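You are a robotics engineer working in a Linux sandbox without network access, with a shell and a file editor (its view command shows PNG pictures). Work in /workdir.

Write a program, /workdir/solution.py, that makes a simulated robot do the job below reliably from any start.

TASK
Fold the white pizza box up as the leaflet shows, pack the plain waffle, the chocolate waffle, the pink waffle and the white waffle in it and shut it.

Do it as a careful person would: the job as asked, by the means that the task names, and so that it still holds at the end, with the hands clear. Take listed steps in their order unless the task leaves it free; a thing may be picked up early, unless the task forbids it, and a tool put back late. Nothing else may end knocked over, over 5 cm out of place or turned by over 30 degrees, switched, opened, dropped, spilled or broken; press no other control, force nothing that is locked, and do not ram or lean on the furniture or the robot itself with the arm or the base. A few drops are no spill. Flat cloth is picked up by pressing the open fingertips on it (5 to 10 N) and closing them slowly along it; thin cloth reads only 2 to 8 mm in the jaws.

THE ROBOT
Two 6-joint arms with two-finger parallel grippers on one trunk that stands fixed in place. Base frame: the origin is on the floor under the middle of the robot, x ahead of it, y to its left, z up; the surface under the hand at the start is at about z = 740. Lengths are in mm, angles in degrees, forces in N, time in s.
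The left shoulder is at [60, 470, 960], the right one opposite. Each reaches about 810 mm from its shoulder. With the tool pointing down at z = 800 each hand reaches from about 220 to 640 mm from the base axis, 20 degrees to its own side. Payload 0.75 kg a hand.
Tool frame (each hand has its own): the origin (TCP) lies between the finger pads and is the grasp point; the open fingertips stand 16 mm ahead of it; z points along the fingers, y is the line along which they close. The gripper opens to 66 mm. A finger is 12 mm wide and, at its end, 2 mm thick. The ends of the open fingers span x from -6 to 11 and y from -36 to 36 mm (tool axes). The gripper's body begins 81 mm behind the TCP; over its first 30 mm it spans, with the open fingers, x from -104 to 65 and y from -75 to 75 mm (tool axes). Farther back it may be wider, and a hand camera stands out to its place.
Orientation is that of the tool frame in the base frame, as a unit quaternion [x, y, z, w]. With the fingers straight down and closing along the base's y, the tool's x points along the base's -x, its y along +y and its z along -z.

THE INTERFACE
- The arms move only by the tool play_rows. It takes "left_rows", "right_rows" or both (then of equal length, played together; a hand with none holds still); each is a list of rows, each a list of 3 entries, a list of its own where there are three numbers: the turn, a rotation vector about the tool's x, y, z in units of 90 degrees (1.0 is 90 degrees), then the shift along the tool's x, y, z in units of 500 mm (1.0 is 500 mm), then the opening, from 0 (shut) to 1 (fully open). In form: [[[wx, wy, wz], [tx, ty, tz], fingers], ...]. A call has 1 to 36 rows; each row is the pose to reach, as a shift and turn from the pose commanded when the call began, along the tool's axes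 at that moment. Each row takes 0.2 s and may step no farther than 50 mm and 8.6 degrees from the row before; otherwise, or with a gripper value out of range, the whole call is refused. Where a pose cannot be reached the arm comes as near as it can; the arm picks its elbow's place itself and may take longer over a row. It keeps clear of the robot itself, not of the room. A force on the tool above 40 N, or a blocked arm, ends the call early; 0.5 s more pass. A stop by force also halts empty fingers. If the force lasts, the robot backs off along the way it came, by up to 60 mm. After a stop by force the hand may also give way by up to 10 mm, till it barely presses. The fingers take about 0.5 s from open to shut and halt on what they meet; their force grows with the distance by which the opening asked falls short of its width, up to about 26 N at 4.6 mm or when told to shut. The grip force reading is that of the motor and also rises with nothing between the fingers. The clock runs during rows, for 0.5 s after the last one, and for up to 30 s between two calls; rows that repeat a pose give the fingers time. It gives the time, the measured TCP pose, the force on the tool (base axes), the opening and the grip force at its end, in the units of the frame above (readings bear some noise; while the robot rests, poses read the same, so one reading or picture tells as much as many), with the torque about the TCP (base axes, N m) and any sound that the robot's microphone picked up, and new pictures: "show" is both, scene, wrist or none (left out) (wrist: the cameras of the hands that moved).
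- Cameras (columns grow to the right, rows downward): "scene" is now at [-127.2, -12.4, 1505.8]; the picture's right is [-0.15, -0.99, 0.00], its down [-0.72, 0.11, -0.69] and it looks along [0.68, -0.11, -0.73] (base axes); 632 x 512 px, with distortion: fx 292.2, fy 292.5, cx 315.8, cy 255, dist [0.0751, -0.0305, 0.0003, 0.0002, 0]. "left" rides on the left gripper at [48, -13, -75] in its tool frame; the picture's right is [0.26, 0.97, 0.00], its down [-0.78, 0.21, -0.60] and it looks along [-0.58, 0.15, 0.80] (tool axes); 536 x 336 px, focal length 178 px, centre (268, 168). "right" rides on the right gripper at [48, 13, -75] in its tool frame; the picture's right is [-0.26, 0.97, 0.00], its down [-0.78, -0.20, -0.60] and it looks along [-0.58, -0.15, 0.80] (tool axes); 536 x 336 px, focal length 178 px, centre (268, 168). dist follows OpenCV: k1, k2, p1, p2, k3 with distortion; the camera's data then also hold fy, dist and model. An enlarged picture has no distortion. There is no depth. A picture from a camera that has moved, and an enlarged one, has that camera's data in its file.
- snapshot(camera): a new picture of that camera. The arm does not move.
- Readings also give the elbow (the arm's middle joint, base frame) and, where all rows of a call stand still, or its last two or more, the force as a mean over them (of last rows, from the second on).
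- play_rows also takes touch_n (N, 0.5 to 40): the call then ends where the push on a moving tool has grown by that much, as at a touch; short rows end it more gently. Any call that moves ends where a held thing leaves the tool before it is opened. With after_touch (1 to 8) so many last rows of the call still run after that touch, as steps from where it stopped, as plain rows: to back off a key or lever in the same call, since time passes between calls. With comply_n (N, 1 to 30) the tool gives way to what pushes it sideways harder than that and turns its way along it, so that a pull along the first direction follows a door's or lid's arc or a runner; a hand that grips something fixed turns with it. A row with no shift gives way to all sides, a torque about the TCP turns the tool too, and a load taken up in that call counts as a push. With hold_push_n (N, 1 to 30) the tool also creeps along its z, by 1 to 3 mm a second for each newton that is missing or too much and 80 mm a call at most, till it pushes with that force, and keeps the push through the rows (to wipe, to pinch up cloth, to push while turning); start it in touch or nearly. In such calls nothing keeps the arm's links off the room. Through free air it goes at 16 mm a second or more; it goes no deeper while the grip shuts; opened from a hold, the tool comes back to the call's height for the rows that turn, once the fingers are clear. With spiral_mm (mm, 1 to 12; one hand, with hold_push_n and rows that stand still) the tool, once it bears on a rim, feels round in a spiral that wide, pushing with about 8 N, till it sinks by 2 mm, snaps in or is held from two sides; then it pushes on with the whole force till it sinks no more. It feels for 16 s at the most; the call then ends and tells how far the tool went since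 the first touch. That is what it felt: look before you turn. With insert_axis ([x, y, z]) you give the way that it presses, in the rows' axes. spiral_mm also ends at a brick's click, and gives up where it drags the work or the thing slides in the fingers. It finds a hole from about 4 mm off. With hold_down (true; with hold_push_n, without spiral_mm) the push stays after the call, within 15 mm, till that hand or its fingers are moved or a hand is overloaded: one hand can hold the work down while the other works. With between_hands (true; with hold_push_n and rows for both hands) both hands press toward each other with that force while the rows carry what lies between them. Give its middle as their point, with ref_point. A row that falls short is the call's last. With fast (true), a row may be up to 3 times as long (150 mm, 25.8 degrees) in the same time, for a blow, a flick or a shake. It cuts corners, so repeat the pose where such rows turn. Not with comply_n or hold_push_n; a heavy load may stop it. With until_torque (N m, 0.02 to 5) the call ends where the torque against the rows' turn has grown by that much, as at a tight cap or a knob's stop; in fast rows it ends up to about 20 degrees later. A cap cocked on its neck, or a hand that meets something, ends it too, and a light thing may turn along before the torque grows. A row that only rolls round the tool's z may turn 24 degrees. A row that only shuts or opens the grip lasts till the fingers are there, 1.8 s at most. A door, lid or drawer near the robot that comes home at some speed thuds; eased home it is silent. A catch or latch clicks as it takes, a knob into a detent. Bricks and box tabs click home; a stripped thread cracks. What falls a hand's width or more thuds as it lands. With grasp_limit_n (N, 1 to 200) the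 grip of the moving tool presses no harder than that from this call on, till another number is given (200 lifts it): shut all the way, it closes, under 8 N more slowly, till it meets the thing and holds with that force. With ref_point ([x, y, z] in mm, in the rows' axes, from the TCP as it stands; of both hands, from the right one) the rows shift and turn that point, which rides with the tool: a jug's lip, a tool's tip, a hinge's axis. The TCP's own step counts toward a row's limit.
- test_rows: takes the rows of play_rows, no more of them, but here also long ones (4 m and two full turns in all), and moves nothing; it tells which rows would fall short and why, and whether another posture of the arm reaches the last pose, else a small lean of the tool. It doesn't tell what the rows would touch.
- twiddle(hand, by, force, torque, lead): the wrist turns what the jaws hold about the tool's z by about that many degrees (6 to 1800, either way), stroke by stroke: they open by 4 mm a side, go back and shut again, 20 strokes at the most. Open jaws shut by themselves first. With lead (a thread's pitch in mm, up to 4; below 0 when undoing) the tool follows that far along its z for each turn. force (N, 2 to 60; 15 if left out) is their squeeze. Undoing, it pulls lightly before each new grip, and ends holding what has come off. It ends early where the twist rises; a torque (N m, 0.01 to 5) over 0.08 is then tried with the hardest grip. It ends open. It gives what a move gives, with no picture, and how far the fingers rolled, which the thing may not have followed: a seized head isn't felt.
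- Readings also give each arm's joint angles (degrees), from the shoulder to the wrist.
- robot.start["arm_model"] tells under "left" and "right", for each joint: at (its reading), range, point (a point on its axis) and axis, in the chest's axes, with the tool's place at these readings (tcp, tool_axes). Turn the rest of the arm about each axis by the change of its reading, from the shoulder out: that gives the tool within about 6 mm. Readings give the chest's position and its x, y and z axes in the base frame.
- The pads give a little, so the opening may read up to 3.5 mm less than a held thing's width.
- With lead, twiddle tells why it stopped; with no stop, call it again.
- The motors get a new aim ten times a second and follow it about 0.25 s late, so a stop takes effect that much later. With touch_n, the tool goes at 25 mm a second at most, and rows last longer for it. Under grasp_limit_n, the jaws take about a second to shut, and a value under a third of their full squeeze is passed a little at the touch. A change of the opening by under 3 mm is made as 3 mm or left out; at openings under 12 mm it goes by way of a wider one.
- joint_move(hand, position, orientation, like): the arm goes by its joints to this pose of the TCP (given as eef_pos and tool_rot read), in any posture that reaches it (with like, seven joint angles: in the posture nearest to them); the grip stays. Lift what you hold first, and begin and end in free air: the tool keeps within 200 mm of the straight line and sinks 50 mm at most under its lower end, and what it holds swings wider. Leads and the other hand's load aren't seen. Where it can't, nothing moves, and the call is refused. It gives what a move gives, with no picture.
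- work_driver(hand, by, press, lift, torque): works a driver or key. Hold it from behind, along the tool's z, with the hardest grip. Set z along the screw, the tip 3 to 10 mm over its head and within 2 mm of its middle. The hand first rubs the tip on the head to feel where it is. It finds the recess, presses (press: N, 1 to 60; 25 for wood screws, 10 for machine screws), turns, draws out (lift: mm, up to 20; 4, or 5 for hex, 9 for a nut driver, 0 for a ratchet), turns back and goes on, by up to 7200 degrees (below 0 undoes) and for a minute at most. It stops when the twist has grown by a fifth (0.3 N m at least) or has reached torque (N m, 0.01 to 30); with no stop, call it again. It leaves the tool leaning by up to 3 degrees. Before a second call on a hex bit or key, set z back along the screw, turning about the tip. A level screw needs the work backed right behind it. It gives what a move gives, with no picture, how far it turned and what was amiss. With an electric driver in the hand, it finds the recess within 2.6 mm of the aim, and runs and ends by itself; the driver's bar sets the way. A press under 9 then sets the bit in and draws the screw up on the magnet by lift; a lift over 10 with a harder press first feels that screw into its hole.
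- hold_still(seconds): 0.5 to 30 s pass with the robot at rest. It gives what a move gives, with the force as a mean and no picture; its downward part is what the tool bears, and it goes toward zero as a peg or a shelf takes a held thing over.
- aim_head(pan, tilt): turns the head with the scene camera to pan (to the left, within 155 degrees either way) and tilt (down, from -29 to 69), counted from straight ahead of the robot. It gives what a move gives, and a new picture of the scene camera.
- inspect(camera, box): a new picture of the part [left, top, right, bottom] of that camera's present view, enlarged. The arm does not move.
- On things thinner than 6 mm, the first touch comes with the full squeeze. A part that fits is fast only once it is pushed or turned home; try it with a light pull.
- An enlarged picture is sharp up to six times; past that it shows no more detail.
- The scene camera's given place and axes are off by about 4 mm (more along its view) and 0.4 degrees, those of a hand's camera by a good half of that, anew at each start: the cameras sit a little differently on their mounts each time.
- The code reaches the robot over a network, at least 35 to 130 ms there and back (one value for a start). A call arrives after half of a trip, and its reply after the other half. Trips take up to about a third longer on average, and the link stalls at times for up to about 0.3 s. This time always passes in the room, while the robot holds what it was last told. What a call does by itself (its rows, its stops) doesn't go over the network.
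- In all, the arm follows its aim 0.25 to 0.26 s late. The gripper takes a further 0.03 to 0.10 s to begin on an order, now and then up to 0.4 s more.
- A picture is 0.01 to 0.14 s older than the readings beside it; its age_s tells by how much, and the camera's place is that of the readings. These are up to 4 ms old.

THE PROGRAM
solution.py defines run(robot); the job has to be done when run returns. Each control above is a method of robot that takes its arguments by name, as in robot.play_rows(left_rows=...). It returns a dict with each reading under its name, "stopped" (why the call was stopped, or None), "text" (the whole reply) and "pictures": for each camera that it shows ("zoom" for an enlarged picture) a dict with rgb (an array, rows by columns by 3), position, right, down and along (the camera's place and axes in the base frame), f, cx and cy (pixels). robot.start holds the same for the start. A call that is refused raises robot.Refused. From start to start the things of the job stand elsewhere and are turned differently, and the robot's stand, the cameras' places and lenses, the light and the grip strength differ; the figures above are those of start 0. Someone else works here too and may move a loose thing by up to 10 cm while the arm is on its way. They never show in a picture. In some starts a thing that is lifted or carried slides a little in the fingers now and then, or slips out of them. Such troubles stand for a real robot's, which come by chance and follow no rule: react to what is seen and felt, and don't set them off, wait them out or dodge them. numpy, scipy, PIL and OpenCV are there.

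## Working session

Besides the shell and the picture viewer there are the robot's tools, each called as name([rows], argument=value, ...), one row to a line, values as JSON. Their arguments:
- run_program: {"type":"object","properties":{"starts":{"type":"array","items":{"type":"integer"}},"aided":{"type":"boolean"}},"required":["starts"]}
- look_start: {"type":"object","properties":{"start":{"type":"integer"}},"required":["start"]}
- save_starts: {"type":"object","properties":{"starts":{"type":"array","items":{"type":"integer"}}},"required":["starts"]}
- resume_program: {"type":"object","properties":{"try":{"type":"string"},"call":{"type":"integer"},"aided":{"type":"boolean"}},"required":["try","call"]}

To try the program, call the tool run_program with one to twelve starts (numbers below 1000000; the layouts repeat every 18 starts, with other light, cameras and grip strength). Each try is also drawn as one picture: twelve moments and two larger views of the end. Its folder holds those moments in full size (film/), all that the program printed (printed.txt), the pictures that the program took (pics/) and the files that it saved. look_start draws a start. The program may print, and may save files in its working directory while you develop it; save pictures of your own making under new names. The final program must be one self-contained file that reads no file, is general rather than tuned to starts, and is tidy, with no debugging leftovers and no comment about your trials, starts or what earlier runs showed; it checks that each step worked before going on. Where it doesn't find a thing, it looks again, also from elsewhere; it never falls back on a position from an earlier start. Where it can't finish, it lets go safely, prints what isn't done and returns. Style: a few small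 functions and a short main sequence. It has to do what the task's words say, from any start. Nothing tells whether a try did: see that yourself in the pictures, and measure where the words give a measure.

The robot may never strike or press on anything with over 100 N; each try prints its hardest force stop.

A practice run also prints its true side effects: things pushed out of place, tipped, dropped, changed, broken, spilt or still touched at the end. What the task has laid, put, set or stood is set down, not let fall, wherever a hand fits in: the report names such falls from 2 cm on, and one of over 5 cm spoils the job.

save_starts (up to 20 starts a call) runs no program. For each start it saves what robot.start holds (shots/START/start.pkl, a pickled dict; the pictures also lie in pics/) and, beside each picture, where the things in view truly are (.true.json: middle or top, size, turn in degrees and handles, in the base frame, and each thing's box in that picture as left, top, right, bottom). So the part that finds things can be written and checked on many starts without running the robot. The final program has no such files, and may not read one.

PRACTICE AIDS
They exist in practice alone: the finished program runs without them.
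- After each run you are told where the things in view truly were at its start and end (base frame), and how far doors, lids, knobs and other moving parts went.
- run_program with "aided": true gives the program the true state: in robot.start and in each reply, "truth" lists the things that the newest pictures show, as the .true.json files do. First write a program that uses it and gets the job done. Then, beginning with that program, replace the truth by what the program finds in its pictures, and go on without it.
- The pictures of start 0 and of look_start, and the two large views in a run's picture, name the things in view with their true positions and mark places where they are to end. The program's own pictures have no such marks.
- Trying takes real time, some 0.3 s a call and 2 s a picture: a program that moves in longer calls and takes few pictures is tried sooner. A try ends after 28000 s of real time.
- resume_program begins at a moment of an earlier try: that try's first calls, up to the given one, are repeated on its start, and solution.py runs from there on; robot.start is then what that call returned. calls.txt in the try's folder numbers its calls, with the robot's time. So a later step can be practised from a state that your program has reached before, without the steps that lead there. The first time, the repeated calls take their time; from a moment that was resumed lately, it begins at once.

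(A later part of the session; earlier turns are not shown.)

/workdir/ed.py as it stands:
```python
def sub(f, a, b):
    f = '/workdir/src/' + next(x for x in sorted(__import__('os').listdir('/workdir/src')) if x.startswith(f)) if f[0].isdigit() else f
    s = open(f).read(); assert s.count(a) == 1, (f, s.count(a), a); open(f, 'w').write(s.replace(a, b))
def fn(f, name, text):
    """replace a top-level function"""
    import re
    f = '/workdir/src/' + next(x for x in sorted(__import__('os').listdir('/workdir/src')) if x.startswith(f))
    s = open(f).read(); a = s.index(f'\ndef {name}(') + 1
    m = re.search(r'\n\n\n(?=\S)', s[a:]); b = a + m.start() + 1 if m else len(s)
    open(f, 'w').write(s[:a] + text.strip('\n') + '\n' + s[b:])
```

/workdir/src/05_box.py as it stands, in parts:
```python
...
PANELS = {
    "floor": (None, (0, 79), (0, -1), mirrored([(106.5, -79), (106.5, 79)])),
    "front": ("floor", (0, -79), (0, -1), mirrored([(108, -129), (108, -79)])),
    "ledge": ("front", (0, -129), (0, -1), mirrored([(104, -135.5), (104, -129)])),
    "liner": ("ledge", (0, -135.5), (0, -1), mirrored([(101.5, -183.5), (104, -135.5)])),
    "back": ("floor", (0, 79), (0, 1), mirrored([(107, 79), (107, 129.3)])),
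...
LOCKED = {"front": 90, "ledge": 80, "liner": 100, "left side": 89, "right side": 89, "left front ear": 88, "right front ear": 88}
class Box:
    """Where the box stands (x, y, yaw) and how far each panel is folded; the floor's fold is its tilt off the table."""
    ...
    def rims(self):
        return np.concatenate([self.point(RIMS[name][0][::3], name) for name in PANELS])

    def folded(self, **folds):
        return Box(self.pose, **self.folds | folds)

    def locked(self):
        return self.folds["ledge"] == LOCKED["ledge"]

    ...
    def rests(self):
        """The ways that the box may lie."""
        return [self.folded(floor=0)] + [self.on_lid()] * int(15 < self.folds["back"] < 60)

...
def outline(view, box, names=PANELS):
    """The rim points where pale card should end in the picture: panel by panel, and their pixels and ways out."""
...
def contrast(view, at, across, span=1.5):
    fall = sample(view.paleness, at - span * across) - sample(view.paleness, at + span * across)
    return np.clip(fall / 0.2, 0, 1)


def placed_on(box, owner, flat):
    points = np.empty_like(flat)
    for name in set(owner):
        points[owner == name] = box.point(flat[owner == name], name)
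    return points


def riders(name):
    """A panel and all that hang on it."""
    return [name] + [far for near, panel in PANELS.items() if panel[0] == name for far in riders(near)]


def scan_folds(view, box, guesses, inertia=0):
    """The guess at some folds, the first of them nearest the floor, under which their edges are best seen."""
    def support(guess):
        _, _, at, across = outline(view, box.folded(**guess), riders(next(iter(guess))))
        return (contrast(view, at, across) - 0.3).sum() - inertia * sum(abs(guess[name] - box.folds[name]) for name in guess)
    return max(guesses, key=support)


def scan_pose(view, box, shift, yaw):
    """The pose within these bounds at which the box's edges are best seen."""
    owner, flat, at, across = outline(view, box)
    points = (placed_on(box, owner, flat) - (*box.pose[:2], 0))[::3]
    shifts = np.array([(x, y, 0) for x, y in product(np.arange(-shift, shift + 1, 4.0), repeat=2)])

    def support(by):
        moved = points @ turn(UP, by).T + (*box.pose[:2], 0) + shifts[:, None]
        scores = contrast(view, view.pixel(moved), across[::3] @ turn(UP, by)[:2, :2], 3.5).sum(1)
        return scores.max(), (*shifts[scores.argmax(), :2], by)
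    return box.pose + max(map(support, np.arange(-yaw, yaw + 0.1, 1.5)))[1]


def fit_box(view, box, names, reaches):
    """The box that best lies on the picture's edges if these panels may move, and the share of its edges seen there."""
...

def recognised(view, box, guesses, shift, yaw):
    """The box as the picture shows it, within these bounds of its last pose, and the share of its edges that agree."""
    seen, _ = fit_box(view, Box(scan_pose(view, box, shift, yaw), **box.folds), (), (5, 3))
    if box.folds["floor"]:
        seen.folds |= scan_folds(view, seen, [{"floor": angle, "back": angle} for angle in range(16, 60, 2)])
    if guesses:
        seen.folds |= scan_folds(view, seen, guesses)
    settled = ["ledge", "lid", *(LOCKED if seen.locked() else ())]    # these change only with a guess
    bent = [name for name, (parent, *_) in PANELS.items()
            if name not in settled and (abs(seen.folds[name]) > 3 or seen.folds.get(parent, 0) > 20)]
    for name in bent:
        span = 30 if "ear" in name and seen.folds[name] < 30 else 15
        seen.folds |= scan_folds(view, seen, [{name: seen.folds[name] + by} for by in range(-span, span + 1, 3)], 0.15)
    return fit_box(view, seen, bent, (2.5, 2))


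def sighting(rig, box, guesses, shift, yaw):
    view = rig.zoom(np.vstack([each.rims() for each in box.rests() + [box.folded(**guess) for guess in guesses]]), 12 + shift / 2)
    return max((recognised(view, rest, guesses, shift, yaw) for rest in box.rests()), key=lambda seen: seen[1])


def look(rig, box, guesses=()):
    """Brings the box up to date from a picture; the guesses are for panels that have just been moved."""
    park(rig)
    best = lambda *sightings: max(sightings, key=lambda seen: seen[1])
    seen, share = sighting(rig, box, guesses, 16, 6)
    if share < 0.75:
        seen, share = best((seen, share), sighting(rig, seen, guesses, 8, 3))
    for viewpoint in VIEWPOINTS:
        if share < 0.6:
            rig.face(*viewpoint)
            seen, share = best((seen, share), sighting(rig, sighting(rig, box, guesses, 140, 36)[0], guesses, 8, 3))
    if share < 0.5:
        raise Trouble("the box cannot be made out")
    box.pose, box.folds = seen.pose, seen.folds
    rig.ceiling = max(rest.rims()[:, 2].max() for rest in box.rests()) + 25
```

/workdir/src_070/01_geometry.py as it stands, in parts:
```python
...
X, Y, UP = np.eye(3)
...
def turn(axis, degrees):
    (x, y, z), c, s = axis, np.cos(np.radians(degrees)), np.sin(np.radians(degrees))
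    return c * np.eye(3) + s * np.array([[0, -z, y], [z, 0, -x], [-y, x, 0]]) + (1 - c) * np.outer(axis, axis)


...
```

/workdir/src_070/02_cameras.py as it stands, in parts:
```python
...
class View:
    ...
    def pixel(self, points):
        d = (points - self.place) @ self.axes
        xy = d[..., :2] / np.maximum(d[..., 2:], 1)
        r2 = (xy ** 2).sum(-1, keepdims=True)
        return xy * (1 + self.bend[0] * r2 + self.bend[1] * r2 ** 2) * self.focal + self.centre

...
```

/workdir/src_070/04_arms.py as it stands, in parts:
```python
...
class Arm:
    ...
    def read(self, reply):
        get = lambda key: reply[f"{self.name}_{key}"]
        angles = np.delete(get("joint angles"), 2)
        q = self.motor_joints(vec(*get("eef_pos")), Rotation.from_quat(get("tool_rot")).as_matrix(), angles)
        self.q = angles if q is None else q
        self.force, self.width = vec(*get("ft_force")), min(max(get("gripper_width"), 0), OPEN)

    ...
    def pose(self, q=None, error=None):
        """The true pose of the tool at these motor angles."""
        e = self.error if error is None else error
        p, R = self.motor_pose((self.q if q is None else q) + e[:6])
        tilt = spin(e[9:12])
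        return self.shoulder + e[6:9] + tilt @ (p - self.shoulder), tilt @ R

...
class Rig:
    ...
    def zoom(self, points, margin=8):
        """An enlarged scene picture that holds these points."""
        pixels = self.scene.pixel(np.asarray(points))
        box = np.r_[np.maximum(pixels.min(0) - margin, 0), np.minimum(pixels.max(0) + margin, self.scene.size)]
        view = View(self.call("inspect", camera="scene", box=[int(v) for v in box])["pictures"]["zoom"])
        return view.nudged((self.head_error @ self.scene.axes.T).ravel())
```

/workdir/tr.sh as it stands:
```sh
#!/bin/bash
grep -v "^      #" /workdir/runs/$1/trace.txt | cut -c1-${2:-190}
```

```bash
cd /workdir; ./tr.sh 070_start58 170 | tail -42; cat pin2.py
```

```text
  LOOK #849 0.69 [370.2 -95.3 360. ] front=90 ledge=80 liner=100 back=34 flap=70 rs=89 rfe=88 rbe=83 rw=99 ls=89 lfe=88 lbe=85 lw=96 | off [3.2 0.7 0. ] 
STAGE 1_2 call 849 t=1604 move the box
    cost easiest tow 0 ['right', 'left side', 0, 0, 1]
  LOOK #860 0.65 [371.1 -62.1 359.5] front=90 ledge=80 liner=100 back=33 flap=71 rs=89 rfe=88 rbe=84 rw=99 ls=89 lfe=88 lbe=87 lw=97 | off [ 4.1  1.9 -0.5] 
  LOOK #861 0.65 [371.  -62.2 359.4] front=90 ledge=80 liner=100 back=33 flap=71 rs=89 rfe=88 rbe=83 rw=99 ls=89 lfe=88 lbe=87 lw=97 | off [ 4.   1.8 -0.6] 
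  WAFFLES [array([ 332., -292.,   92.]), array([ 416., -292.,   88.]), array([ 500., -290.,   92.]), array([ 584., -288.,   88.])]
STAGE 1_0 call 862 t=1626 pack all the waffles
    sight (array([-1.,  0.,  2.]), np.float64(771.0))
    sight (array([-1.,  0.,  0.]), np.float64(827.5))
  LOOK #878 0.65 [371.2 -61.9 359.4] front=90 ledge=80 liner=100 back=33 flap=71 rs=89 rfe=88 rbe=82 rw=99 ls=89 lfe=88 lbe=87 lw=97 | off [ 4.2  2.1 -0.6] 
  LOOK #879 0.63 [371.1 -62.9 359.5] front=90 ledge=80 liner=100 back=33 flap=70 rs=89 rfe=88 rbe=81 rw=99 ls=89 lfe=88 lbe=86 lw=96 | off [ 4.1  1.1 -0.5] 
  WAFFLES [array([416., -22.,   0.]), array([ 416., -292.,   88.]), array([ 500., -290.,   92.]), array([ 584., -288.,   88.])]
STAGE 1_1 call 880 t=1658 pack all the waffles
    sight (array([-1.,  1., -1.]), np.float64(771.0))
    sight (array([0., 1., 0.]), np.float64(827.5))
  LOOK #896 0.69 [370.9 -62.7 359.5] front=90 ledge=80 liner=100 back=33 flap=69 rs=89 rfe=88 rbe=81 rw=100 ls=89 lfe=88 lbe=82 lw=96 | off [ 3.9  0.3 -0.5] 
  LOOK #897 0.69 [370.9 -62.8 359.5] front=90 ledge=80 liner=100 back=33 flap=69 rs=89 rfe=88 rbe=81 rw=99 ls=89 lfe=88 lbe=82 lw=96 | off [ 3.9  0.2 -0.5] 
  WAFFLES [array([416., -22.,   0.]), array([322., -24.,   0.]), array([ 500., -290.,   92.]), array([ 584., -288.,   88.])]
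STAGE 1_2 call 898 t=1689 pack all the waffles
    sight (array([-1., -1.,  1.]), np.float64(771.0))
    sight (array([-3.,  1.,  1.]), np.float64(827.5))
  LOOK #914 0.66 [371.  -63.4 359.3] front=90 ledge=80 liner=100 back=33 flap=69 rs=89 rfe=88 rbe=81 rw=99 ls=89 lfe=88 lbe=82 lw=96 | off [ 4.   0.6 -0.7] 
  LOOK #915 0.66 [370.8 -63.4 359.3] front=90 ledge=80 liner=100 back=33 flap=69 rs=89 rfe=88 rbe=81 rw=99 ls=89 lfe=88 lbe=81 lw=96 | off [ 3.8  0.6 -0.7] 
  WAFFLES [array([416., -22.,   0.]), array([322., -24.,   0.]), array([412., -88.,   0.]), array([ 584., -288.,   88.])]
STAGE 1_3 call 916 t=1720 pack all the waffles
    sight (array([-2., -2.,  1.]), np.float64(771.0))
    sight (array([ 2., -1.,  0.]), np.float64(827.5))
  LOOK #932 0.68 [370.9 -63.5 359.4] front=90 ledge=80 liner=100 back=33 flap=69 rs=89 rfe=88 rbe=81 rw=100 ls=89 lfe=88 lbe=82 lw=96 | off [ 3.9  0.5 -0.6] 
  LOOK #933 0.67 [370.7 -63.5 359.4] front=90 ledge=80 liner=100 back=33 flap=69 rs=89 rfe=88 rbe=81 rw=99 ls=89 lfe=88 lbe=82 lw=96 | off [ 3.7  0.5 -0.6] 
  WAFFLES [array([416., -22.,   0.]), array([322., -24.,   0.]), array([412., -88.,   0.]), array([318., -88.,   0.])]
STAGE 1_0 call 934 t=1753 shut the lid
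    cost easiest tuck_lid 0 [0, -1]
    cost easiest from_behind 0 [0, -90]
  LOOK #968 0.24 [370.9 -46.8 362. ] front=90 ledge=80 liner=100 back=86 lid=92 flap=97 rs=89 rfe=88 rbe=80 rw=99 ls=89 lfe=88 lbe=91 lw=87 | off [ -0.1 126.2   1. ] ledg
  LOOK #969 0.20 [367.2 -47.4 363.2] front=90 ledge=80 liner=100 back=88 lid=92 flap=89 rs=89 rfe=88 rbe=80 rw=99 ls=89 lfe=88 lbe=91 lw=85 | off [ -3.8 125.6   2.2] ledg
  LOOK #971 wide 0.42 [ 376.5 -202.2  361.1] front=90 ledge=80 liner=100 back=25 flap=65 rs=89 rfe=88 rbe=78 rw=117 ls=89 lfe=88 lbe=83 lw=98 | off [  5.5 -29.2   0.1] le
  LOOK #972 0.36 [ 376.2 -202.2  361.1] front=90 ledge=80 liner=100 back=25 flap=65 rs=89 rfe=88 rbe=69 rw=131 ls=89 lfe=88 lbe=83 lw=97 | off [  5.2 -29.2   0.1] ledge=3
  LOOK #974 wide 0.41 [ 376.9 -204.2  361. ] front=90 ledge=80 liner=100 back=23 flap=69 rs=89 rfe=88 rbe=68 rw=111 ls=89 lfe=88 lbe=83 lw=99 | off [  5.9 -31.2   0. ] le
  LOOK #975 0.58 [ 376.9 -204.1  361. ] front=90 ledge=80 liner=100 back=90 lid=88 flap=61 rs=89 rfe=88 rbe=65 rw=110 ls=89 lfe=88 lbe=92 lw=109 | off [  5.9 -31.1  -0. ]
  LOOK #977 wide 0.44 [ 375.6 -200.6  361.1] front=90 ledge=80 liner=100 back=24 flap=69 rs=89 rfe=88 rbe=70 rw=108 ls=89 lfe=88 lbe=82 lw=98 | off [  4.6 -27.6   0.1] le
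  LOOK #978 0.51 [ 375.5 -200.8  361. ] front=90 ledge=80 liner=100 back=90 lid=88 flap=57 rs=89 rfe=88 rbe=87 rw=107 ls=89 lfe=88 lbe=92 lw=113 | off [  4.5 -27.8  -0. ]
END t=1838 calls=978 retries=['get left side off x2', 'get right side off x2', 'get liner off table x2', 'square sides x2', 'get liner off table x3', 'lock front wall x5'
# pin2.py runs... -> one line per pinch
import sys, re, glob
rows=[]
for run in sys.argv[1:]:
    L=open(f'runs/{run}/trace.txt').read().split('\n'); name=None; before={}
    known={}
    for i,l in enumerate(L):
        m=re.match(r'STAGE \d_(\d) call (\d+) .* get the (.*) off', l)
        if m: name,tried=m[3],int(m[1])
        if 'TRUE' in l:
            for k,v in re.findall(r'(\w+)=(-?\d+)', l.split('TRUE')[1]): known[k]=int(v)
        if 'cost pinch_up' in l:
            key=''.join(w[0] for w in name.split()) if ' ' in name else name
            seg=[]
            for l2 in L[i+1:]:
                seg.append(l2)
                if 'LOOK' in l2: break
            pin=[s for s in seg if 'pinch_up<act' in s]; pr=[s for s in seg if 'press<pinch' in s]
            get=lambda s:(list(map(float,re.search(r'tip\[(.*?)\]',s)[1].split())), list(map(float,re.search(r'F\[(.*?)\]',s)[1].split())), float(re.search(r' w([\d.]+)',s)[1]))
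            look=seg[-1]; mm=re.search(rf'\b{key}=(-?\d+)', look.split('|')[0]); share=float(look.split()[2])
            t=[s for s in seg if 'TRUE' in s]; tv=re.search(rf'\b{key}=(-?\d+)', t[0].split('TRUE')[1]) if t else None
            if len(pin)>=3:
                a,b=get(pin[1]),get(pin[2])
                print(f"{run[:3]}/{run[9:]:2} {key:5} t{tried} {l.split('act')[1].strip():28} x={a[0][0]:.0f} z={a[0][2]:.1f} Fz={a[1][2]:.0f} w={a[2]:.1f} -> Fz={b[1][2]:3.0f} w={b[2]:.1f} was={known.get(key,0):2} seen={mm[1] if mm else 0:>2} true={tv[1] if tv else '-'}", 'STUCK' if share<0.3 else '', 'STOP' if any('STOP' in s for s in seg) else '')
```

```bash
cd /workdir; python3 pin2.py $(ls runs | grep ^070_start) | grep -E " (lw|rw|flap) " | cut -c1-150 | sort -k2,3 | head -70; grep -n "#7[12][0-9] " runs/070_start62/trace.txt | cut -c1-170
```

```text
070/52 flap  t0 1 ['right', 0, 0, 1]         x=352 z=739.5 Fz=25 w=51.0 -> Fz=  2 w=16.8 was= 0 seen=10 true=-  
070/53 flap  t0 4 ['right', 15, 0, 1]        x=334 z=741.9 Fz=27 w=52.4 -> Fz= 17 w=37.6 was= 0 seen=18 true=-  
070/54 flap  t0 10 ['right', 15, 0, -1]      x=370 z=740.7 Fz=25 w=52.3 -> Fz= 17 w=37.9 was= 0 seen=16 true=-  
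070/56 flap  t0 6 ['right', 15, 0, -1]       x=348 z=739.6 Fz=28 w=51.7 -> Fz= 16 w=37.6 was= 0 seen=18 true=-  
070/57 flap  t0 11 ['right', 15, 5, 1]       x=365 z=742.0 Fz=30 w=52.8 -> Fz= 18 w=37.8 was= 0 seen=17 true=-  
070/58 flap  t0 3 ['right', 15, 0, 1]        x=332 z=739.6 Fz=24 w=50.7 -> Fz= 17 w=38.0 was= 0 seen=17 true=-  
070/59 flap  t0 0 ['right', 0, 0, -1]        x=350 z=741.1 Fz=21 w=51.2 -> Fz=  2 w=13.7 was= 0 seen=11 true=-  
070/60 flap  t0 3 ['right', 15, 0, -1]       x=351 z=742.1 Fz=27 w=52.2 -> Fz= 19 w=37.8 was= 0 seen=20 true=-  
070/62 flap  t0 2 ['right', 0, 0, -1]        x=356 z=741.1 Fz=26 w=51.6 -> Fz= 16 w=38.0 was= 0 seen=18 true=-  
070/64 flap  t0 2 ['right', 0, 0, -1]        x=349 z=740.9 Fz=27 w=53.3 -> Fz= 16 w=37.8 was= 0 seen=16 true=-  
070/68 flap  t0 3 ['right', 15, 0, -1]       x=365 z=740.5 Fz=26 w=52.9 -> Fz= 16 w=37.8 was= 0 seen=17 true=-  
070/52 flap  t1 0 ['right', 0, 0, -1]        x=349 z=740.1 Fz=22 w=47.6 -> Fz= 18 w=37.5 was= 0 seen=23 true=-  
070/59 flap  t1 0 ['right', 0, 0, -1]        x=347 z=741.9 Fz=27 w=49.8 -> Fz= 19 w=37.5 was= 0 seen=24 true=-  
070/52 lw    t0 25 ['right', 15, 5, -1]      x=505 z=740.6 Fz=25 w=51.8 -> Fz=  2 w=0.0 was= 0 seen= 9 true=-  
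070/53 lw    t0 28 ['right', 15, 5, -1]      x=501 z=741.3 Fz=27 w=50.9 -> Fz=  6 w=20.3 was= 0 seen=14 true=-  
070/54 lw    t0 25 ['right', 15, 10, -1]     x=500 z=741.5 Fz=28 w=52.1 -> Fz=  4 w=8.4 was= 0 seen=12 true=-  
070/55 lw    t0 0 ['left', 0, 0, -1]         x=313 z=741.2 Fz=25 w=51.1 -> Fz=  6 w=19.9 was= 0 seen=13 true=-  
070/56 lw    t0 29 ['right', 15, 5, -1]      x=502 z=740.1 Fz=27 w=52.8 -> Fz=  2 w=16.3 was= 0 seen=16 true=-  
070/56 lw    t0 29 ['right', 15, 5, -1]      x=503 z=740.7 Fz=29 w=49.0 -> Fz= 12 w=34.8 was= 0 seen=29 true=-  
070/57 lw    t0 32 ['right', 15, 10, -1]     x=502 z=743.0 Fz=26 w=52.0 -> Fz=  1 w=0.0 was= 0 seen= 0 true=-  
070/58 lw    t0 28 ['right', 15, 5, -1]      x=504 z=741.2 Fz=29 w=51.7 -> Fz=  1 w=0.0 was= 0 seen=14 true=-  
070/59 lw    t0 21 ['right', 15, 5, -1]      x=501 z=741.3 Fz=27 w=50.1 -> Fz=  5 w=0.0 was= 0 seen=12 true=-  
070/60 lw    t0 21 ['right', 15, 5, -1]      x=503 z=743.3 Fz=26 w=53.6 -> Fz=  8 w=25.8 was= 0 seen=17 true=-  
070/62 lw    t0 25 ['right', 15, 5, -1]      x=504 z=741.4 Fz=26 w=51.6 -> Fz=  5 w=20.3 was= 0 seen=14 true=-  
070/64 lw    t0 25 ['right', 15, 5, -1]      x=504 z=741.5 Fz=28 w=50.8 -> Fz=  6 w=9.9 was= 0 seen=13 true=-  
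070/68 lw    t0 19 ['right', 15, 5, -1]      x=499 z=739.7 Fz=27 w=49.8 -> Fz=  9 w=22.7 was= 0 seen=14 true=-  
070/52 lw    t1 15 ['right', 15, 10, -1]     x=489 z=741.4 Fz=28 w=52.1 -> Fz= 16 w=37.8 was= 0 seen=21 true=-  
070/53 lw    t1 16 ['right', 15, 5, -1]      x=483 z=741.9 Fz=29 w=48.1 -> Fz= 16 w=34.7 was= 0 seen=26 true=-  
070/54 lw    t1 13 ['right', 15, 10, -1]     x=482 z=742.1 Fz=26 w=51.6 -> Fz= 17 w=36.7 was= 0 seen=24 true=-  
070/55 lw    t1 0 ['left', 0, 0, -1]         x=314 z=741.9 Fz=21 w=49.1 -> Fz= 16 w=37.4 was= 0 seen=46 true=27 STUCK 
070/57 lw    t1 26 ['right', 15, 10, -1]     x=495 z=742.6 Fz=27 w=52.4 -> Fz=  6 w=12.2 was= 0 seen=14 true=-  
070/58 lw    t1 15 ['right', 15, 5, -1]      x=482 z=741.3 Fz=28 w=51.5 -> Fz= 18 w=35.9 was= 0 seen=27 true=-  
070/59 lw    t1 11 ['right', 15, 5, -1]      x=484 z=742.2 Fz=28 w=49.6 -> Fz= 18 w=36.4 was= 0 seen=24 true=-  
070/62 lw    t1 16 ['right', 15, 5, -1]      x=489 z=741.8 Fz=28 w=51.6 -> Fz= 17 w=36.5 was= 0 seen=27 true=-  
070/64 lw    t1 14 ['right', 15, 5, -1]      x=486 z=741.8 Fz=26 w=48.0 -> Fz= 18 w=36.9 was= 0 seen=27 true=-  
070/68 lw    t1 8 ['right', 15, 5, -1]       x=480 z=740.3 Fz=27 w=50.1 -> Fz= 17 w=37.0 was= 0 seen=25 true=-  
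070/57 lw    t2 12 ['right', 15, 10, -1]     x=476 z=743.3 Fz=28 w=50.0 -> Fz= 17 w=37.2 was= 0 seen=27 true=-  
070/52 rw    t0 2 ['right', 0, 0, 1]         x=305 z=739.1 Fz=26 w=50.7 -> Fz= 19 w=38.1 was= 0 seen=19 true=-  
070/53 rw    t0 5 ['right', 0, -5, 1]        x=307 z=742.1 Fz=27 w=53.3 -> Fz=  7 w=19.3 was= 0 seen=15 true=-  
070/53 rw    t0 6 ['right', 0, -5, 1]        x=314 z=742.8 Fz=26 w=51.8 -> Fz= 19 w=38.2 was= 0 seen= 8 true=27 STUCK 
070/54 rw    t0 10 ['right', 0, -5, 1]       x=324 z=741.1 Fz=30 w=51.6 -> Fz= 18 w=37.7 was= 0 seen=19 true=-  
070/56 rw    t0 8 ['right', 0, -5, 1]        x=313 z=740.0 Fz=25 w=51.1 -> Fz= 19 w=38.8 was= 0 seen=20 true=-  
070/57 rw    t0 10 ['right', 0, -10, 1]      x=315 z=742.3 Fz=27 w=52.8 -> Fz= 19 w=38.6 was= 0 seen=19 true=-  
070/58 rw    t0 13 ['right', 0, 0, 1]        x=291 z=739.7 Fz=27 w=52.3 -> Fz= 19 w=38.0 was= 0 seen=20 true=-  
070/59 rw    t0 6 ['right', 0, -5, 1]        x=323 z=741.7 Fz=24 w=54.3 -> Fz=  2 w=11.8 was= 0 seen= 4 true=-  
070/60 rw    t0 1 ['right', 0, 0, 1]         x=307 z=741.4 Fz=27 w=52.8 -> Fz= 18 w=38.0 was= 0 seen=16 true=-  
070/62 rw    t0 0 ['right', 0, 0, 1]         x=304 z=741.0 Fz=27 w=52.2 -> Fz=  6 w=19.7 was= 0 seen=13 true=-  
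070/64 rw    t0 4 ['right', 0, 0, 1]         x=311 z=741.0 Fz=26 w=53.9 -> Fz= 17 w=38.1 was= 0 seen=20 true=-  
070/68 rw    t0 0 ['right', 0, 0, 1]         x=315 z=740.8 Fz=24 w=52.4 -> Fz=  8 w=26.3 was= 0 seen=15 true=-  
070/59 rw    t1 3 ['right', 0, 0, 1]         x=320 z=741.4 Fz=26 w=53.2 -> Fz= 17 w=37.8 was= 0 seen=22 true=-  
070/62 rw    t1 4 ['right', 0, 0, 1]         x=316 z=741.9 Fz=22 w=51.3 -> Fz= 19 w=37.4 was= 0 seen=27 true=-  
845:      #710 1392s play_ carry<tuck_lid L tip[367.9  11.4 849.5] F[-3.  4.  2.] w0.0 
846:      #711 1393s play_ carry<tuck_lid L tip[373.9 -18.  840.2] F[-3.  8.  3.] w0.0 
847:      #712 1394s play_ carry<tuck_lid L tip[371.3 -34.8 828.9] F[-1.  7.  5.] w0.0 
848:      #713 1396s play_ carry<tuck_lid L tip[370.1 -39.  822.7] F[-4.  9.  6.] w0.0 
849:      #714 1397s play_ carry<tuck_lid L tip[370.2 -39.  822.6] F[-2.  6.  8.] w0.0 
850:      #715 1400s play_ tuck_lid<act R tip[ 366.7 -122.2  865.2] F[-4. -3.  2.] w38.0 
851:      #716 1401s play_ carry<tuck_lid R tip[ 369.2 -118.6  848.5] F[-1. -3.  3.] w38.0 
852:      #717 1403s play_ carry<tuck_lid R tip[ 368.8 -118.3  848.3] F[ 5.  2. -3.] w38.0 
853:      #718 1407s play_ tuck_lid<act L tip[367.1  20.7 776.2] F[-4.  3.  3.] w0.0 
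854:      #719 1408s play_ carry<tuck_lid L tip[366.9  18.1 778.5] F[0. 4. 1.] w0.0 R tip[ 368.1 -112.4  840.8] F[-4. -5.  3.] w38.3 
855:      #720 1409s play_ carry<tuck_lid L tip[366.2  18.4 779. ] F[-0.  1.  0.] w0.0 R tip[ 367.7 -104.9  838.8] F[-4. -6.  3.] w38.3 
856:      #721 1410s play_ carry<tuck_lid L tip[367.9  16.9 780.8] F[-0.  3. -4.] w0.0 R tip[ 368.7 -103.2  828.9] F[-1. -4.  4.] w37.1 
857:      #722 1412s play_ carry<tuck_lid L tip[360.8  16.6 779. ] F[ 5. -4. -5.] w0.0 R tip[ 366.1 -106.7  819.5] F[2. 0. 4.] w37.1 
858:      #723 1413s play_ carry<tuck_lid L tip[364.8  16.7 780.8] F[ 1. -1. -1.] w0.0 R tip[ 366.1 -109.5  811.9] F[ 1. -1.  1.] w38.0 
859:   STOP #723 ['carry', 'tuck_lid'] stopped in row 3 (right hand): the held thing left the tool; the commanded pose is now the measured one
860:      #724 1415s play_ carry<tuck_lid L tip[365.3  17.  778.3] F[ 1. -0.  0.] w0.0 R tip[ 366.4 -109.2  811. ] F[ 1. -1. -0.] w35.7 
861:   STOP #724 ['carry', 'tuck_lid'] stopped in row 1 (right hand): the held thing left the tool; the commanded pose is now the measured one
863:      #725 1416s play_ let_go<let_go R tip[ 366.4 -109.2  811. ] F[-0. -1.  0.] w35.7 
864:      #726 1417s play_ let_go<let_go R tip[ 367.2 -109.   811.5] F[ 2. -1.  1.] w49.9 
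865:      #727 1418s play_ let_go<let_go R tip[ 367.1 -109.   811.6] F[0. 1. 1.] w66.0 
866:      #728 1419s play_ let_go<let_go R tip[ 364.5 -125.4  835.1] F[ 5.  4. -4.] w66.0 
867:      #729 1422s play_ rise<let_go R tip[ 343.  -170.2  940.5] F[ 5.  4. -0.] w65.8 
```

View /workdir/pics/m.png

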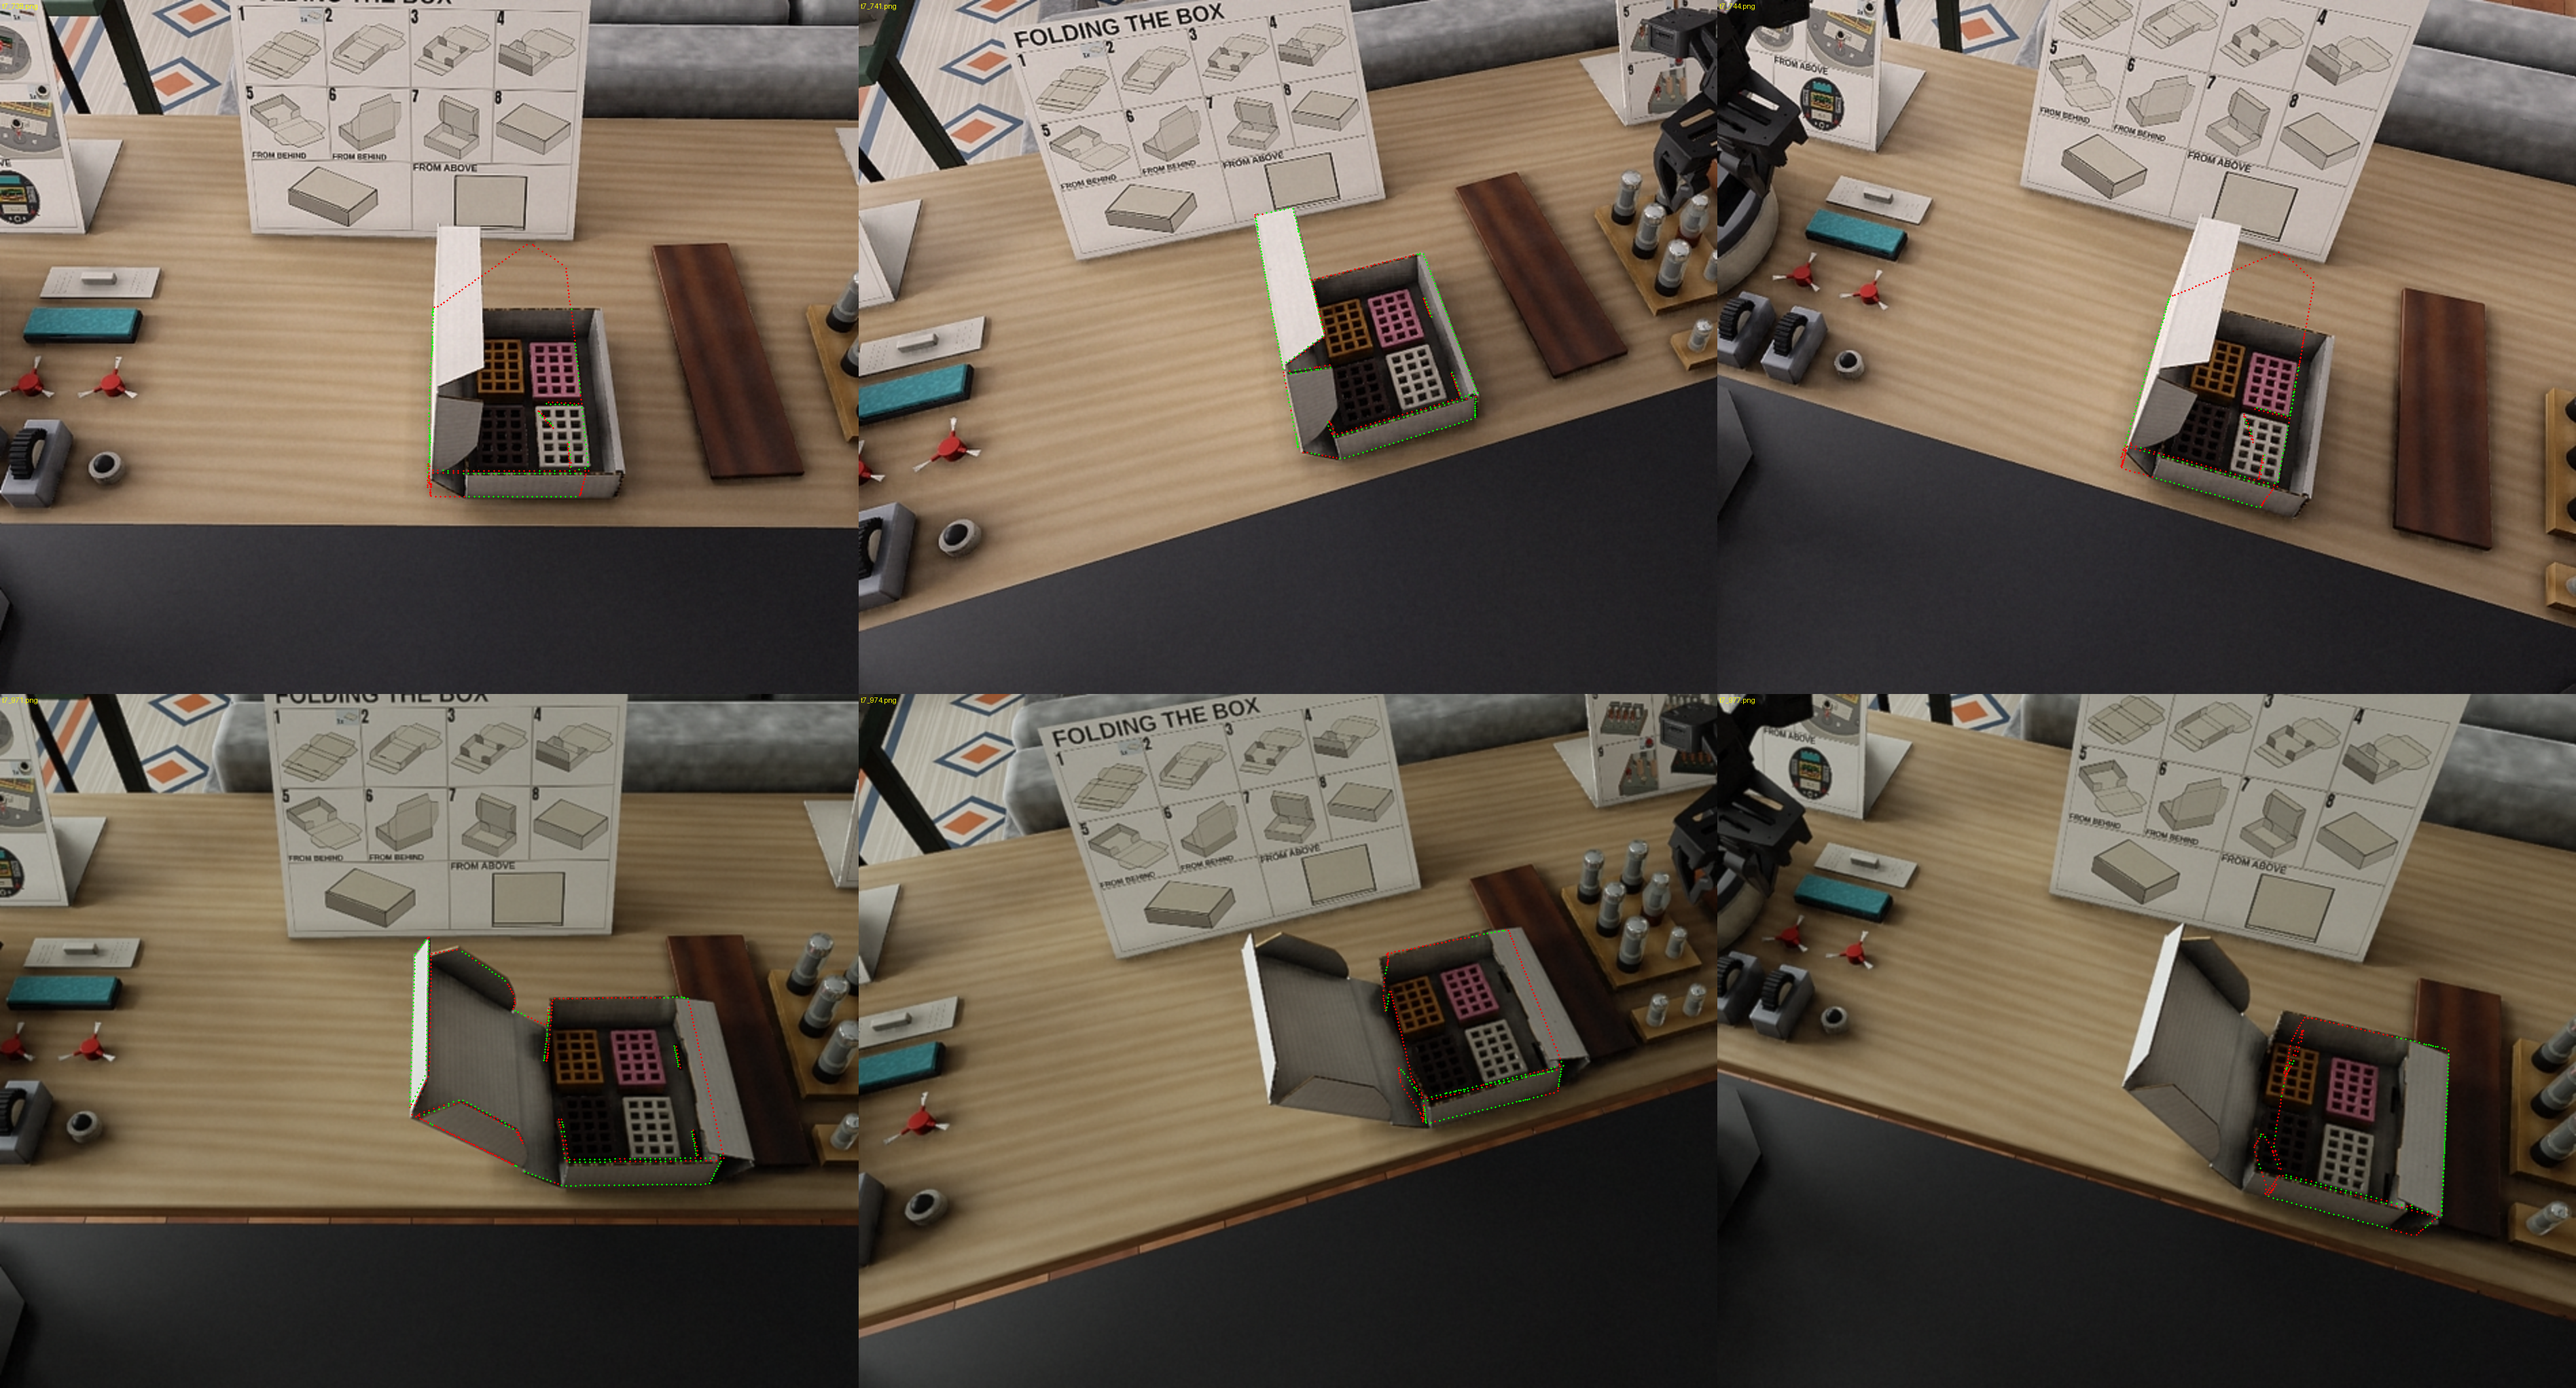

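```bash
cd /workdir; cat > e.py <<'EOF'
from ed import *
fn('05','scan_pose','''
def scan_pose(view, box, names, shift, yaw):
    """The poses within these bounds at which the edges of these panels are best seen: the wider the bounds, the more."""
    owner, flat, at, across = outline(view, box, names)
    points = (placed_on(box, owner, flat) - (*box.pose[:2], 0))[::3]
    shifts = np.array([(x, y, 0) for x, y in product(np.arange(-shift, shift + 1, 4.0), repeat=2)])
    turns = np.arange(-yaw, yaw + 0.1, 1.5)

    def support(by):
        moved = points @ turn(UP, by).T + (*box.pose[:2], 0) + shifts[:, None]
        return contrast(view, view.pixel(moved), across[::3] @ turn(UP, by)[:2, :2], 3.5).sum(1)
    changes, scores = np.vstack([shifts + by * UP for by in turns]), np.concatenate([support(by) for by in turns])
    for _ in range(1 + shift // 40):
        best = changes[scores.argmax()]
        scores[(np.abs(changes - best) < (14, 14, 10)).all(1)] = -1
        yield box.pose + best
''')
fn('05','recognised','''
def recognised(view, box, guesses):
    """The box as the picture shows it, from a rough pose on, and the share of its edges that agree."""
    seen, _ = fit_box(view, box, (), (5, 3))
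    if box.folds["floor"]:
        seen.folds |= scan_folds(view, seen, [{"floor": angle, "back": angle} for angle in range(16, 60, 2)])
    if guesses:
        seen.folds |= scan_folds(view, seen, guesses)
    settled = ["ledge", "lid", *(LOCKED if seen.locked() else ())]    # these change only with a guess
    bent = [name for name, (parent, *_) in PANELS.items()
            if name not in settled and (abs(seen.folds[name]) > 3 or seen.folds.get(parent, 0) > 20)]
    for name in bent:
        span = 30 if "ear" in name and seen.folds[name] < 30 else 15
        seen.folds |= scan_folds(view, seen, [{name: seen.folds[name] + by} for by in range(-span, span + 1, 3)], 0.15)
    return fit_box(view, seen, bent, (2.5, 2))
''')
fn('05','sighting','''
def sighting(rig, box, guesses, shift, yaw):
    """The best reading of a new picture, with the box within these bounds of its last pose."""
    view = rig.zoom(np.vstack([each.rims() for each in box.rests() + [box.folded(**guess) for guess in guesses]]), 12 + shift / 2)
    doubtful = riders(next(iter(guesses[0]))) if guesses and shift > 16 else ()
    steady = [name for name in PANELS if name not in doubtful]
    return best_of(*(recognised(view, Box(pose, **rest.folds), guesses)
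                     for rest in box.rests() for pose in scan_pose(view, rest, steady, shift, yaw)))
''')
sub('05','''def sighting(rig, box, guesses, shift, yaw):''','''def best_of(*sightings):
    return max(sightings, key=lambda seen: seen[1])


def sighting(rig, box, guesses, shift, yaw):''')
sub('05','''    best = lambda *sightings: max(sightings, key=lambda seen: seen[1])
''','')
s=open('src/05_box.py').read().replace("= best((seen","= best_of((seen"); open('src/05_box.py','w').write(s)
EOF
python3 e.py; python3 t7.py
```

```text
070_start62 738 0.63 [364.2 -83.7 360.2] front=90 ledge=80 liner=100 back=50 lid=48 flap=76 rs=89 rfe=88 rbe=85 rw=103 ls=89 lfe=88 lbe=76 lw=98 
      0.66 [364.5 -83.8 360.2] front=90 ledge=80 liner=100 back=50 lid=56 flap=55 rs=89 rfe=88 rbe=85 rw=103 ls=89 lfe=88 lbe=76 lw=104 23.2
070_start62 741 0.7 [366.1 -86.  360.7] front=90 ledge=80 liner=100 back=47 lid=48 flap=69 rs=89 rfe=88 rbe=85 rw=102 ls=89 lfe=88 lbe=79 lw=100 
      0.7 [366.1 -86.  360.7] front=90 ledge=80 liner=100 back=47 lid=48 flap=70 rs=89 rfe=88 rbe=85 rw=99 ls=89 lfe=88 lbe=78 lw=100 21.8
070_start62 744 0.69 [363.2 -82.3 360.5] front=90 ledge=80 liner=100 back=50 lid=48 flap=37 rs=89 rfe=88 rbe=85 rw=103 ls=89 lfe=88 lbe=100 lw=97 
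      0.68 [363.1 -82.2 360.5] front=90 ledge=80 liner=100 back=50 lid=48 flap=37 rs=89 rfe=88 rbe=85 rw=103 ls=89 lfe=88 lbe=103 lw=97 21.7
070_start58 971 0.41 [ 376.5 -202.2  361.1] front=90 ledge=80 liner=100 back=25 flap=65 rs=89 rfe=88 rbe=78 rw=117 ls=89 lfe=88 lbe=75 lw=100 
      0.41 [ 376.5 -202.2  361.1] front=90 ledge=80 liner=100 back=25 flap=65 rs=89 rfe=88 rbe=75 rw=130 ls=89 lfe=88 lbe=75 lw=97 21.3
070_start58 974 0.45 [ 376.3 -181.1  359.2] front=90 ledge=80 liner=100 back=98 lid=88 flap=66 rs=89 rfe=88 rbe=70 rw=100 ls=89 lfe=88 lbe=81 lw=89 
      0.4 [ 377.  -179.3  357.1] front=90 ledge=80 liner=100 back=94 lid=92 flap=86 rs=89 rfe=88 rbe=71 rw=100 ls=89 lfe=88 lbe=72 lw=87 19.9
070_start58 977 0.44 [ 375.7 -200.6  361.1] front=90 ledge=80 liner=100 back=24 flap=69 rs=89 rfe=88 rbe=69 rw=108 ls=89 lfe=88 lbe=75 lw=105 
      0.59 [ 375.8 -200.6  361. ] front=90 ledge=80 liner=100 back=91 lid=88 flap=57 rs=89 rfe=88 rbe=83 rw=108 ls=89 lfe=88 lbe=64 lw=121 22.0
```

```bash
cd /workdir; grep -n -E "#8(1[6-9]|2[0-9]|3[0-9]) |call 8[123]" runs/070_start58/trace.txt | cut -c1-260 | head -50
```

```text
968:      #816 1518s inspe sighting<sighting TRUE flap=69 lw=99
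969:  LOOK #816 0.64 [348.   69.7 360. ] front=90 ledge=80 liner=100 back=29 flap=69 rs=89 rfe=88 rbe=83 rw=100 ls=89 lfe=88 lbe=86 lw=97 | off [ 4.  -0.3  0. ] 
970:      #817 1518s inspe sighting<sighting 
971:  LOOK #817 0.69 [348.3  70.  359.9] front=90 ledge=80 liner=100 back=28 flap=70 rs=89 rfe=88 rbe=84 rw=100 ls=89 lfe=88 lbe=87 lw=97 | off [ 4.3 -0.  -0.1] 
972:STAGE 1_0 call 817 t=1518 move the box
974:      #818 1524s joint come_down<tow R tip[324.1 -63.2 945.4] F[-4. -8. -2.] w0.0 
975:      #819 1527s play_ come_down<tow R tip[344.8  -6.3 805.9] F[1. 2. 3.] w38.2 
976:      #820 1528s play_ come_down<tow R tip[345.9  -6.5 798.3] F[1. 1. 3.] w38.2 
977:      #821 1530s play_ tow<achieve R tip[344.5  -6.3 761.9] F[1. 1. 2.] w38.2 
978:      #822 1532s play_ tow<achieve R tip[345.1  -6.1 762.4] F[-5. -7.  1.] w8.3 
979:      #823 1538s play_ tow<achieve R tip[ 366.7 -137.7  762.1] F[ 5.  6. -2.] w8.3 
980:      #824 1539s play_ tow<achieve R tip[ 367.2 -136.8  763.3] F[ 2.  2. -2.] w32.5 
981:      #825 1541s play_ tow<achieve R tip[ 366.6 -138.3  799.1] F[-0. -1. -4.] w32.2 
982:      #826 1544s play_ rise<tow R tip[ 343.7 -180.6  926.1] F[ 5.  5. -1.] w32.0 
983:      #827 1545s joint park<look R tip[ 293.2 -398.6  996.9] F[4. 1. 2.] w32.0 
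984:      #828 1545s inspe sighting<sighting 
985:  LOOK #828 0.20 [363.7 -45.4 365.4] floor=24 front=90 ledge=80 liner=100 back=26 flap=70 rs=89 rfe=88 rbe=84 rw=102 ls=89 lfe=88 lbe=59 lw=89 | off [-3.3 37.6  5.4] 
986:      #829 1545s inspe sighting<sighting 
987:  LOOK #829 0.17 [363.9 -41.9 365.9] floor=23 front=90 ledge=80 liner=100 back=27 flap=70 rs=89 rfe=88 rbe=84 rw=105 ls=89 lfe=88 lbe=44 lw=87 | off [-3.1 41.1  5.9] 
988:      #830 1549s aim_h look<achieve 
989:      #831 1549s inspe sighting<sighting 
990:  LOOK #831 wide 0.60 [371.2 -95.  360.2] floor=32 front=90 ledge=80 liner=100 back=33 flap=73 rs=89 rfe=88 rbe=83 rw=102 ls=89 lfe=88 lbe=86 lw=96 | off [  4.2 -12.    0.2] 
991:      #832 1549s inspe sighting<sighting 
992:  LOOK #832 0.58 [370.3 -95.4 360. ] floor=32 front=90 ledge=80 liner=100 back=33 flap=71 rs=89 rfe=88 rbe=83 rw=99 ls=89 lfe=88 lbe=86 lw=98 | off [  3.3 -12.4   0. ] 
993:      #833 1563s aim_h look<achieve 
994:      #834 1563s inspe sighting<sighting 
995:  LOOK #834 wide 0.64 [372.7 -96.7 360.8] floor=31 front=90 ledge=80 liner=100 back=33 flap=73 rs=89 rfe=88 rbe=83 rw=102 ls=89 lfe=88 lbe=83 lw=96 | off [  5.7 -13.7   0.8] 
996:      #835 1563s inspe sighting<sighting 
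997:  LOOK #835 0.59 [371.  -97.1 360. ] floor=32 front=90 ledge=80 liner=100 back=33 flap=71 rs=89 rfe=88 rbe=83 rw=99 ls=89 lfe=88 lbe=86 lw=98 | off [  4.  -14.1   0. ] 
998:      #836 1576s aim_h look<achieve 
999:      #837 1576s inspe sighting<sighting 
1000:  LOOK #837 wide 0.65 [368.7 -92.7 359.7] floor=32 front=90 ledge=80 liner=100 back=34 flap=74 rs=89 rfe=88 rbe=85 rw=103 ls=89 lfe=88 lbe=90 lw=96 | off [ 1.7 -9.7 -0.3] 
1001:      #838 1576s inspe sighting<sighting 
1002:  LOOK #838 0.58 [368.8 -94.3 359.7] floor=33 front=90 ledge=80 liner=100 back=33 flap=70 rs=89 rfe=88 rbe=83 rw=99 ls=89 lfe=88 lbe=87 lw=98 | off [  1.8 -11.3  -0.3] 
1003:STAGE 1_1 call 838 t=1576 move the box
1005:      #839 1590s joint come_down<tow R tip[ 339.3 -173.5  959.9] F[-4. -7. -2.] w32.0 
```

```bash
cd /workdir; for r in $(ls runs | grep -E "^0(68|70)_start"); do echo $r $(grep -h "heard" runs/$r/trace.txt | sed -E "s/ *TEXT //; s/\['([a-z_]+)'.*\]/\1/" | cut -c1-60 | tr '\n' ';'); done; grep -h "ledge=" runs/070_start58/trace.txt | grep TRUE | cut -c1-200 | tail -5
```

```text
068_start36 #489 click_tabs heard: click, click;
068_start37 #505 click_tabs heard: click, click;
068_start39 #476 park heard: thud;#797 park heard: thud;
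068_start40 #381 click_tabs heard: click, click;
068_start42 #443 roll_over heard: click, click;
068_start43 #376 click_tabs heard: click, click;
068_start45 #348 click_tabs heard: click, click;
068_start47 #380 click_tabs heard: click, click;
068_start48 #383 click_tabs heard: click, click;
068_start49 #352 click_tabs heard: click, click;
068_start50
068_start51 #360 click_tabs heard: click, click;
070_start52 #661 click_tabs heard: click, click;
070_start53 #413 click_tabs heard: click, click;
070_start54 #350 click_tabs heard: click, click;
070_start55 #415 click_tabs heard: click, click;
070_start56 #366 click_tabs heard: click, click;
070_start57 #454 click_tabs heard: click, click;
070_start58 #607 click_tabs heard: click, click;
070_start59 #423 click_tabs heard: click, click;
070_start60 #416 click_tabs heard: click, click;
070_start62 #386 click_tabs heard: click, click;
070_start64 #340 click_tabs heard: click, click;
070_start68 #339 click_tabs heard: click, click;
      #865 1634s snaps sight_waffle<sight_waffle TRUE ledge=46 front=49 liner=71 lfe=87
```

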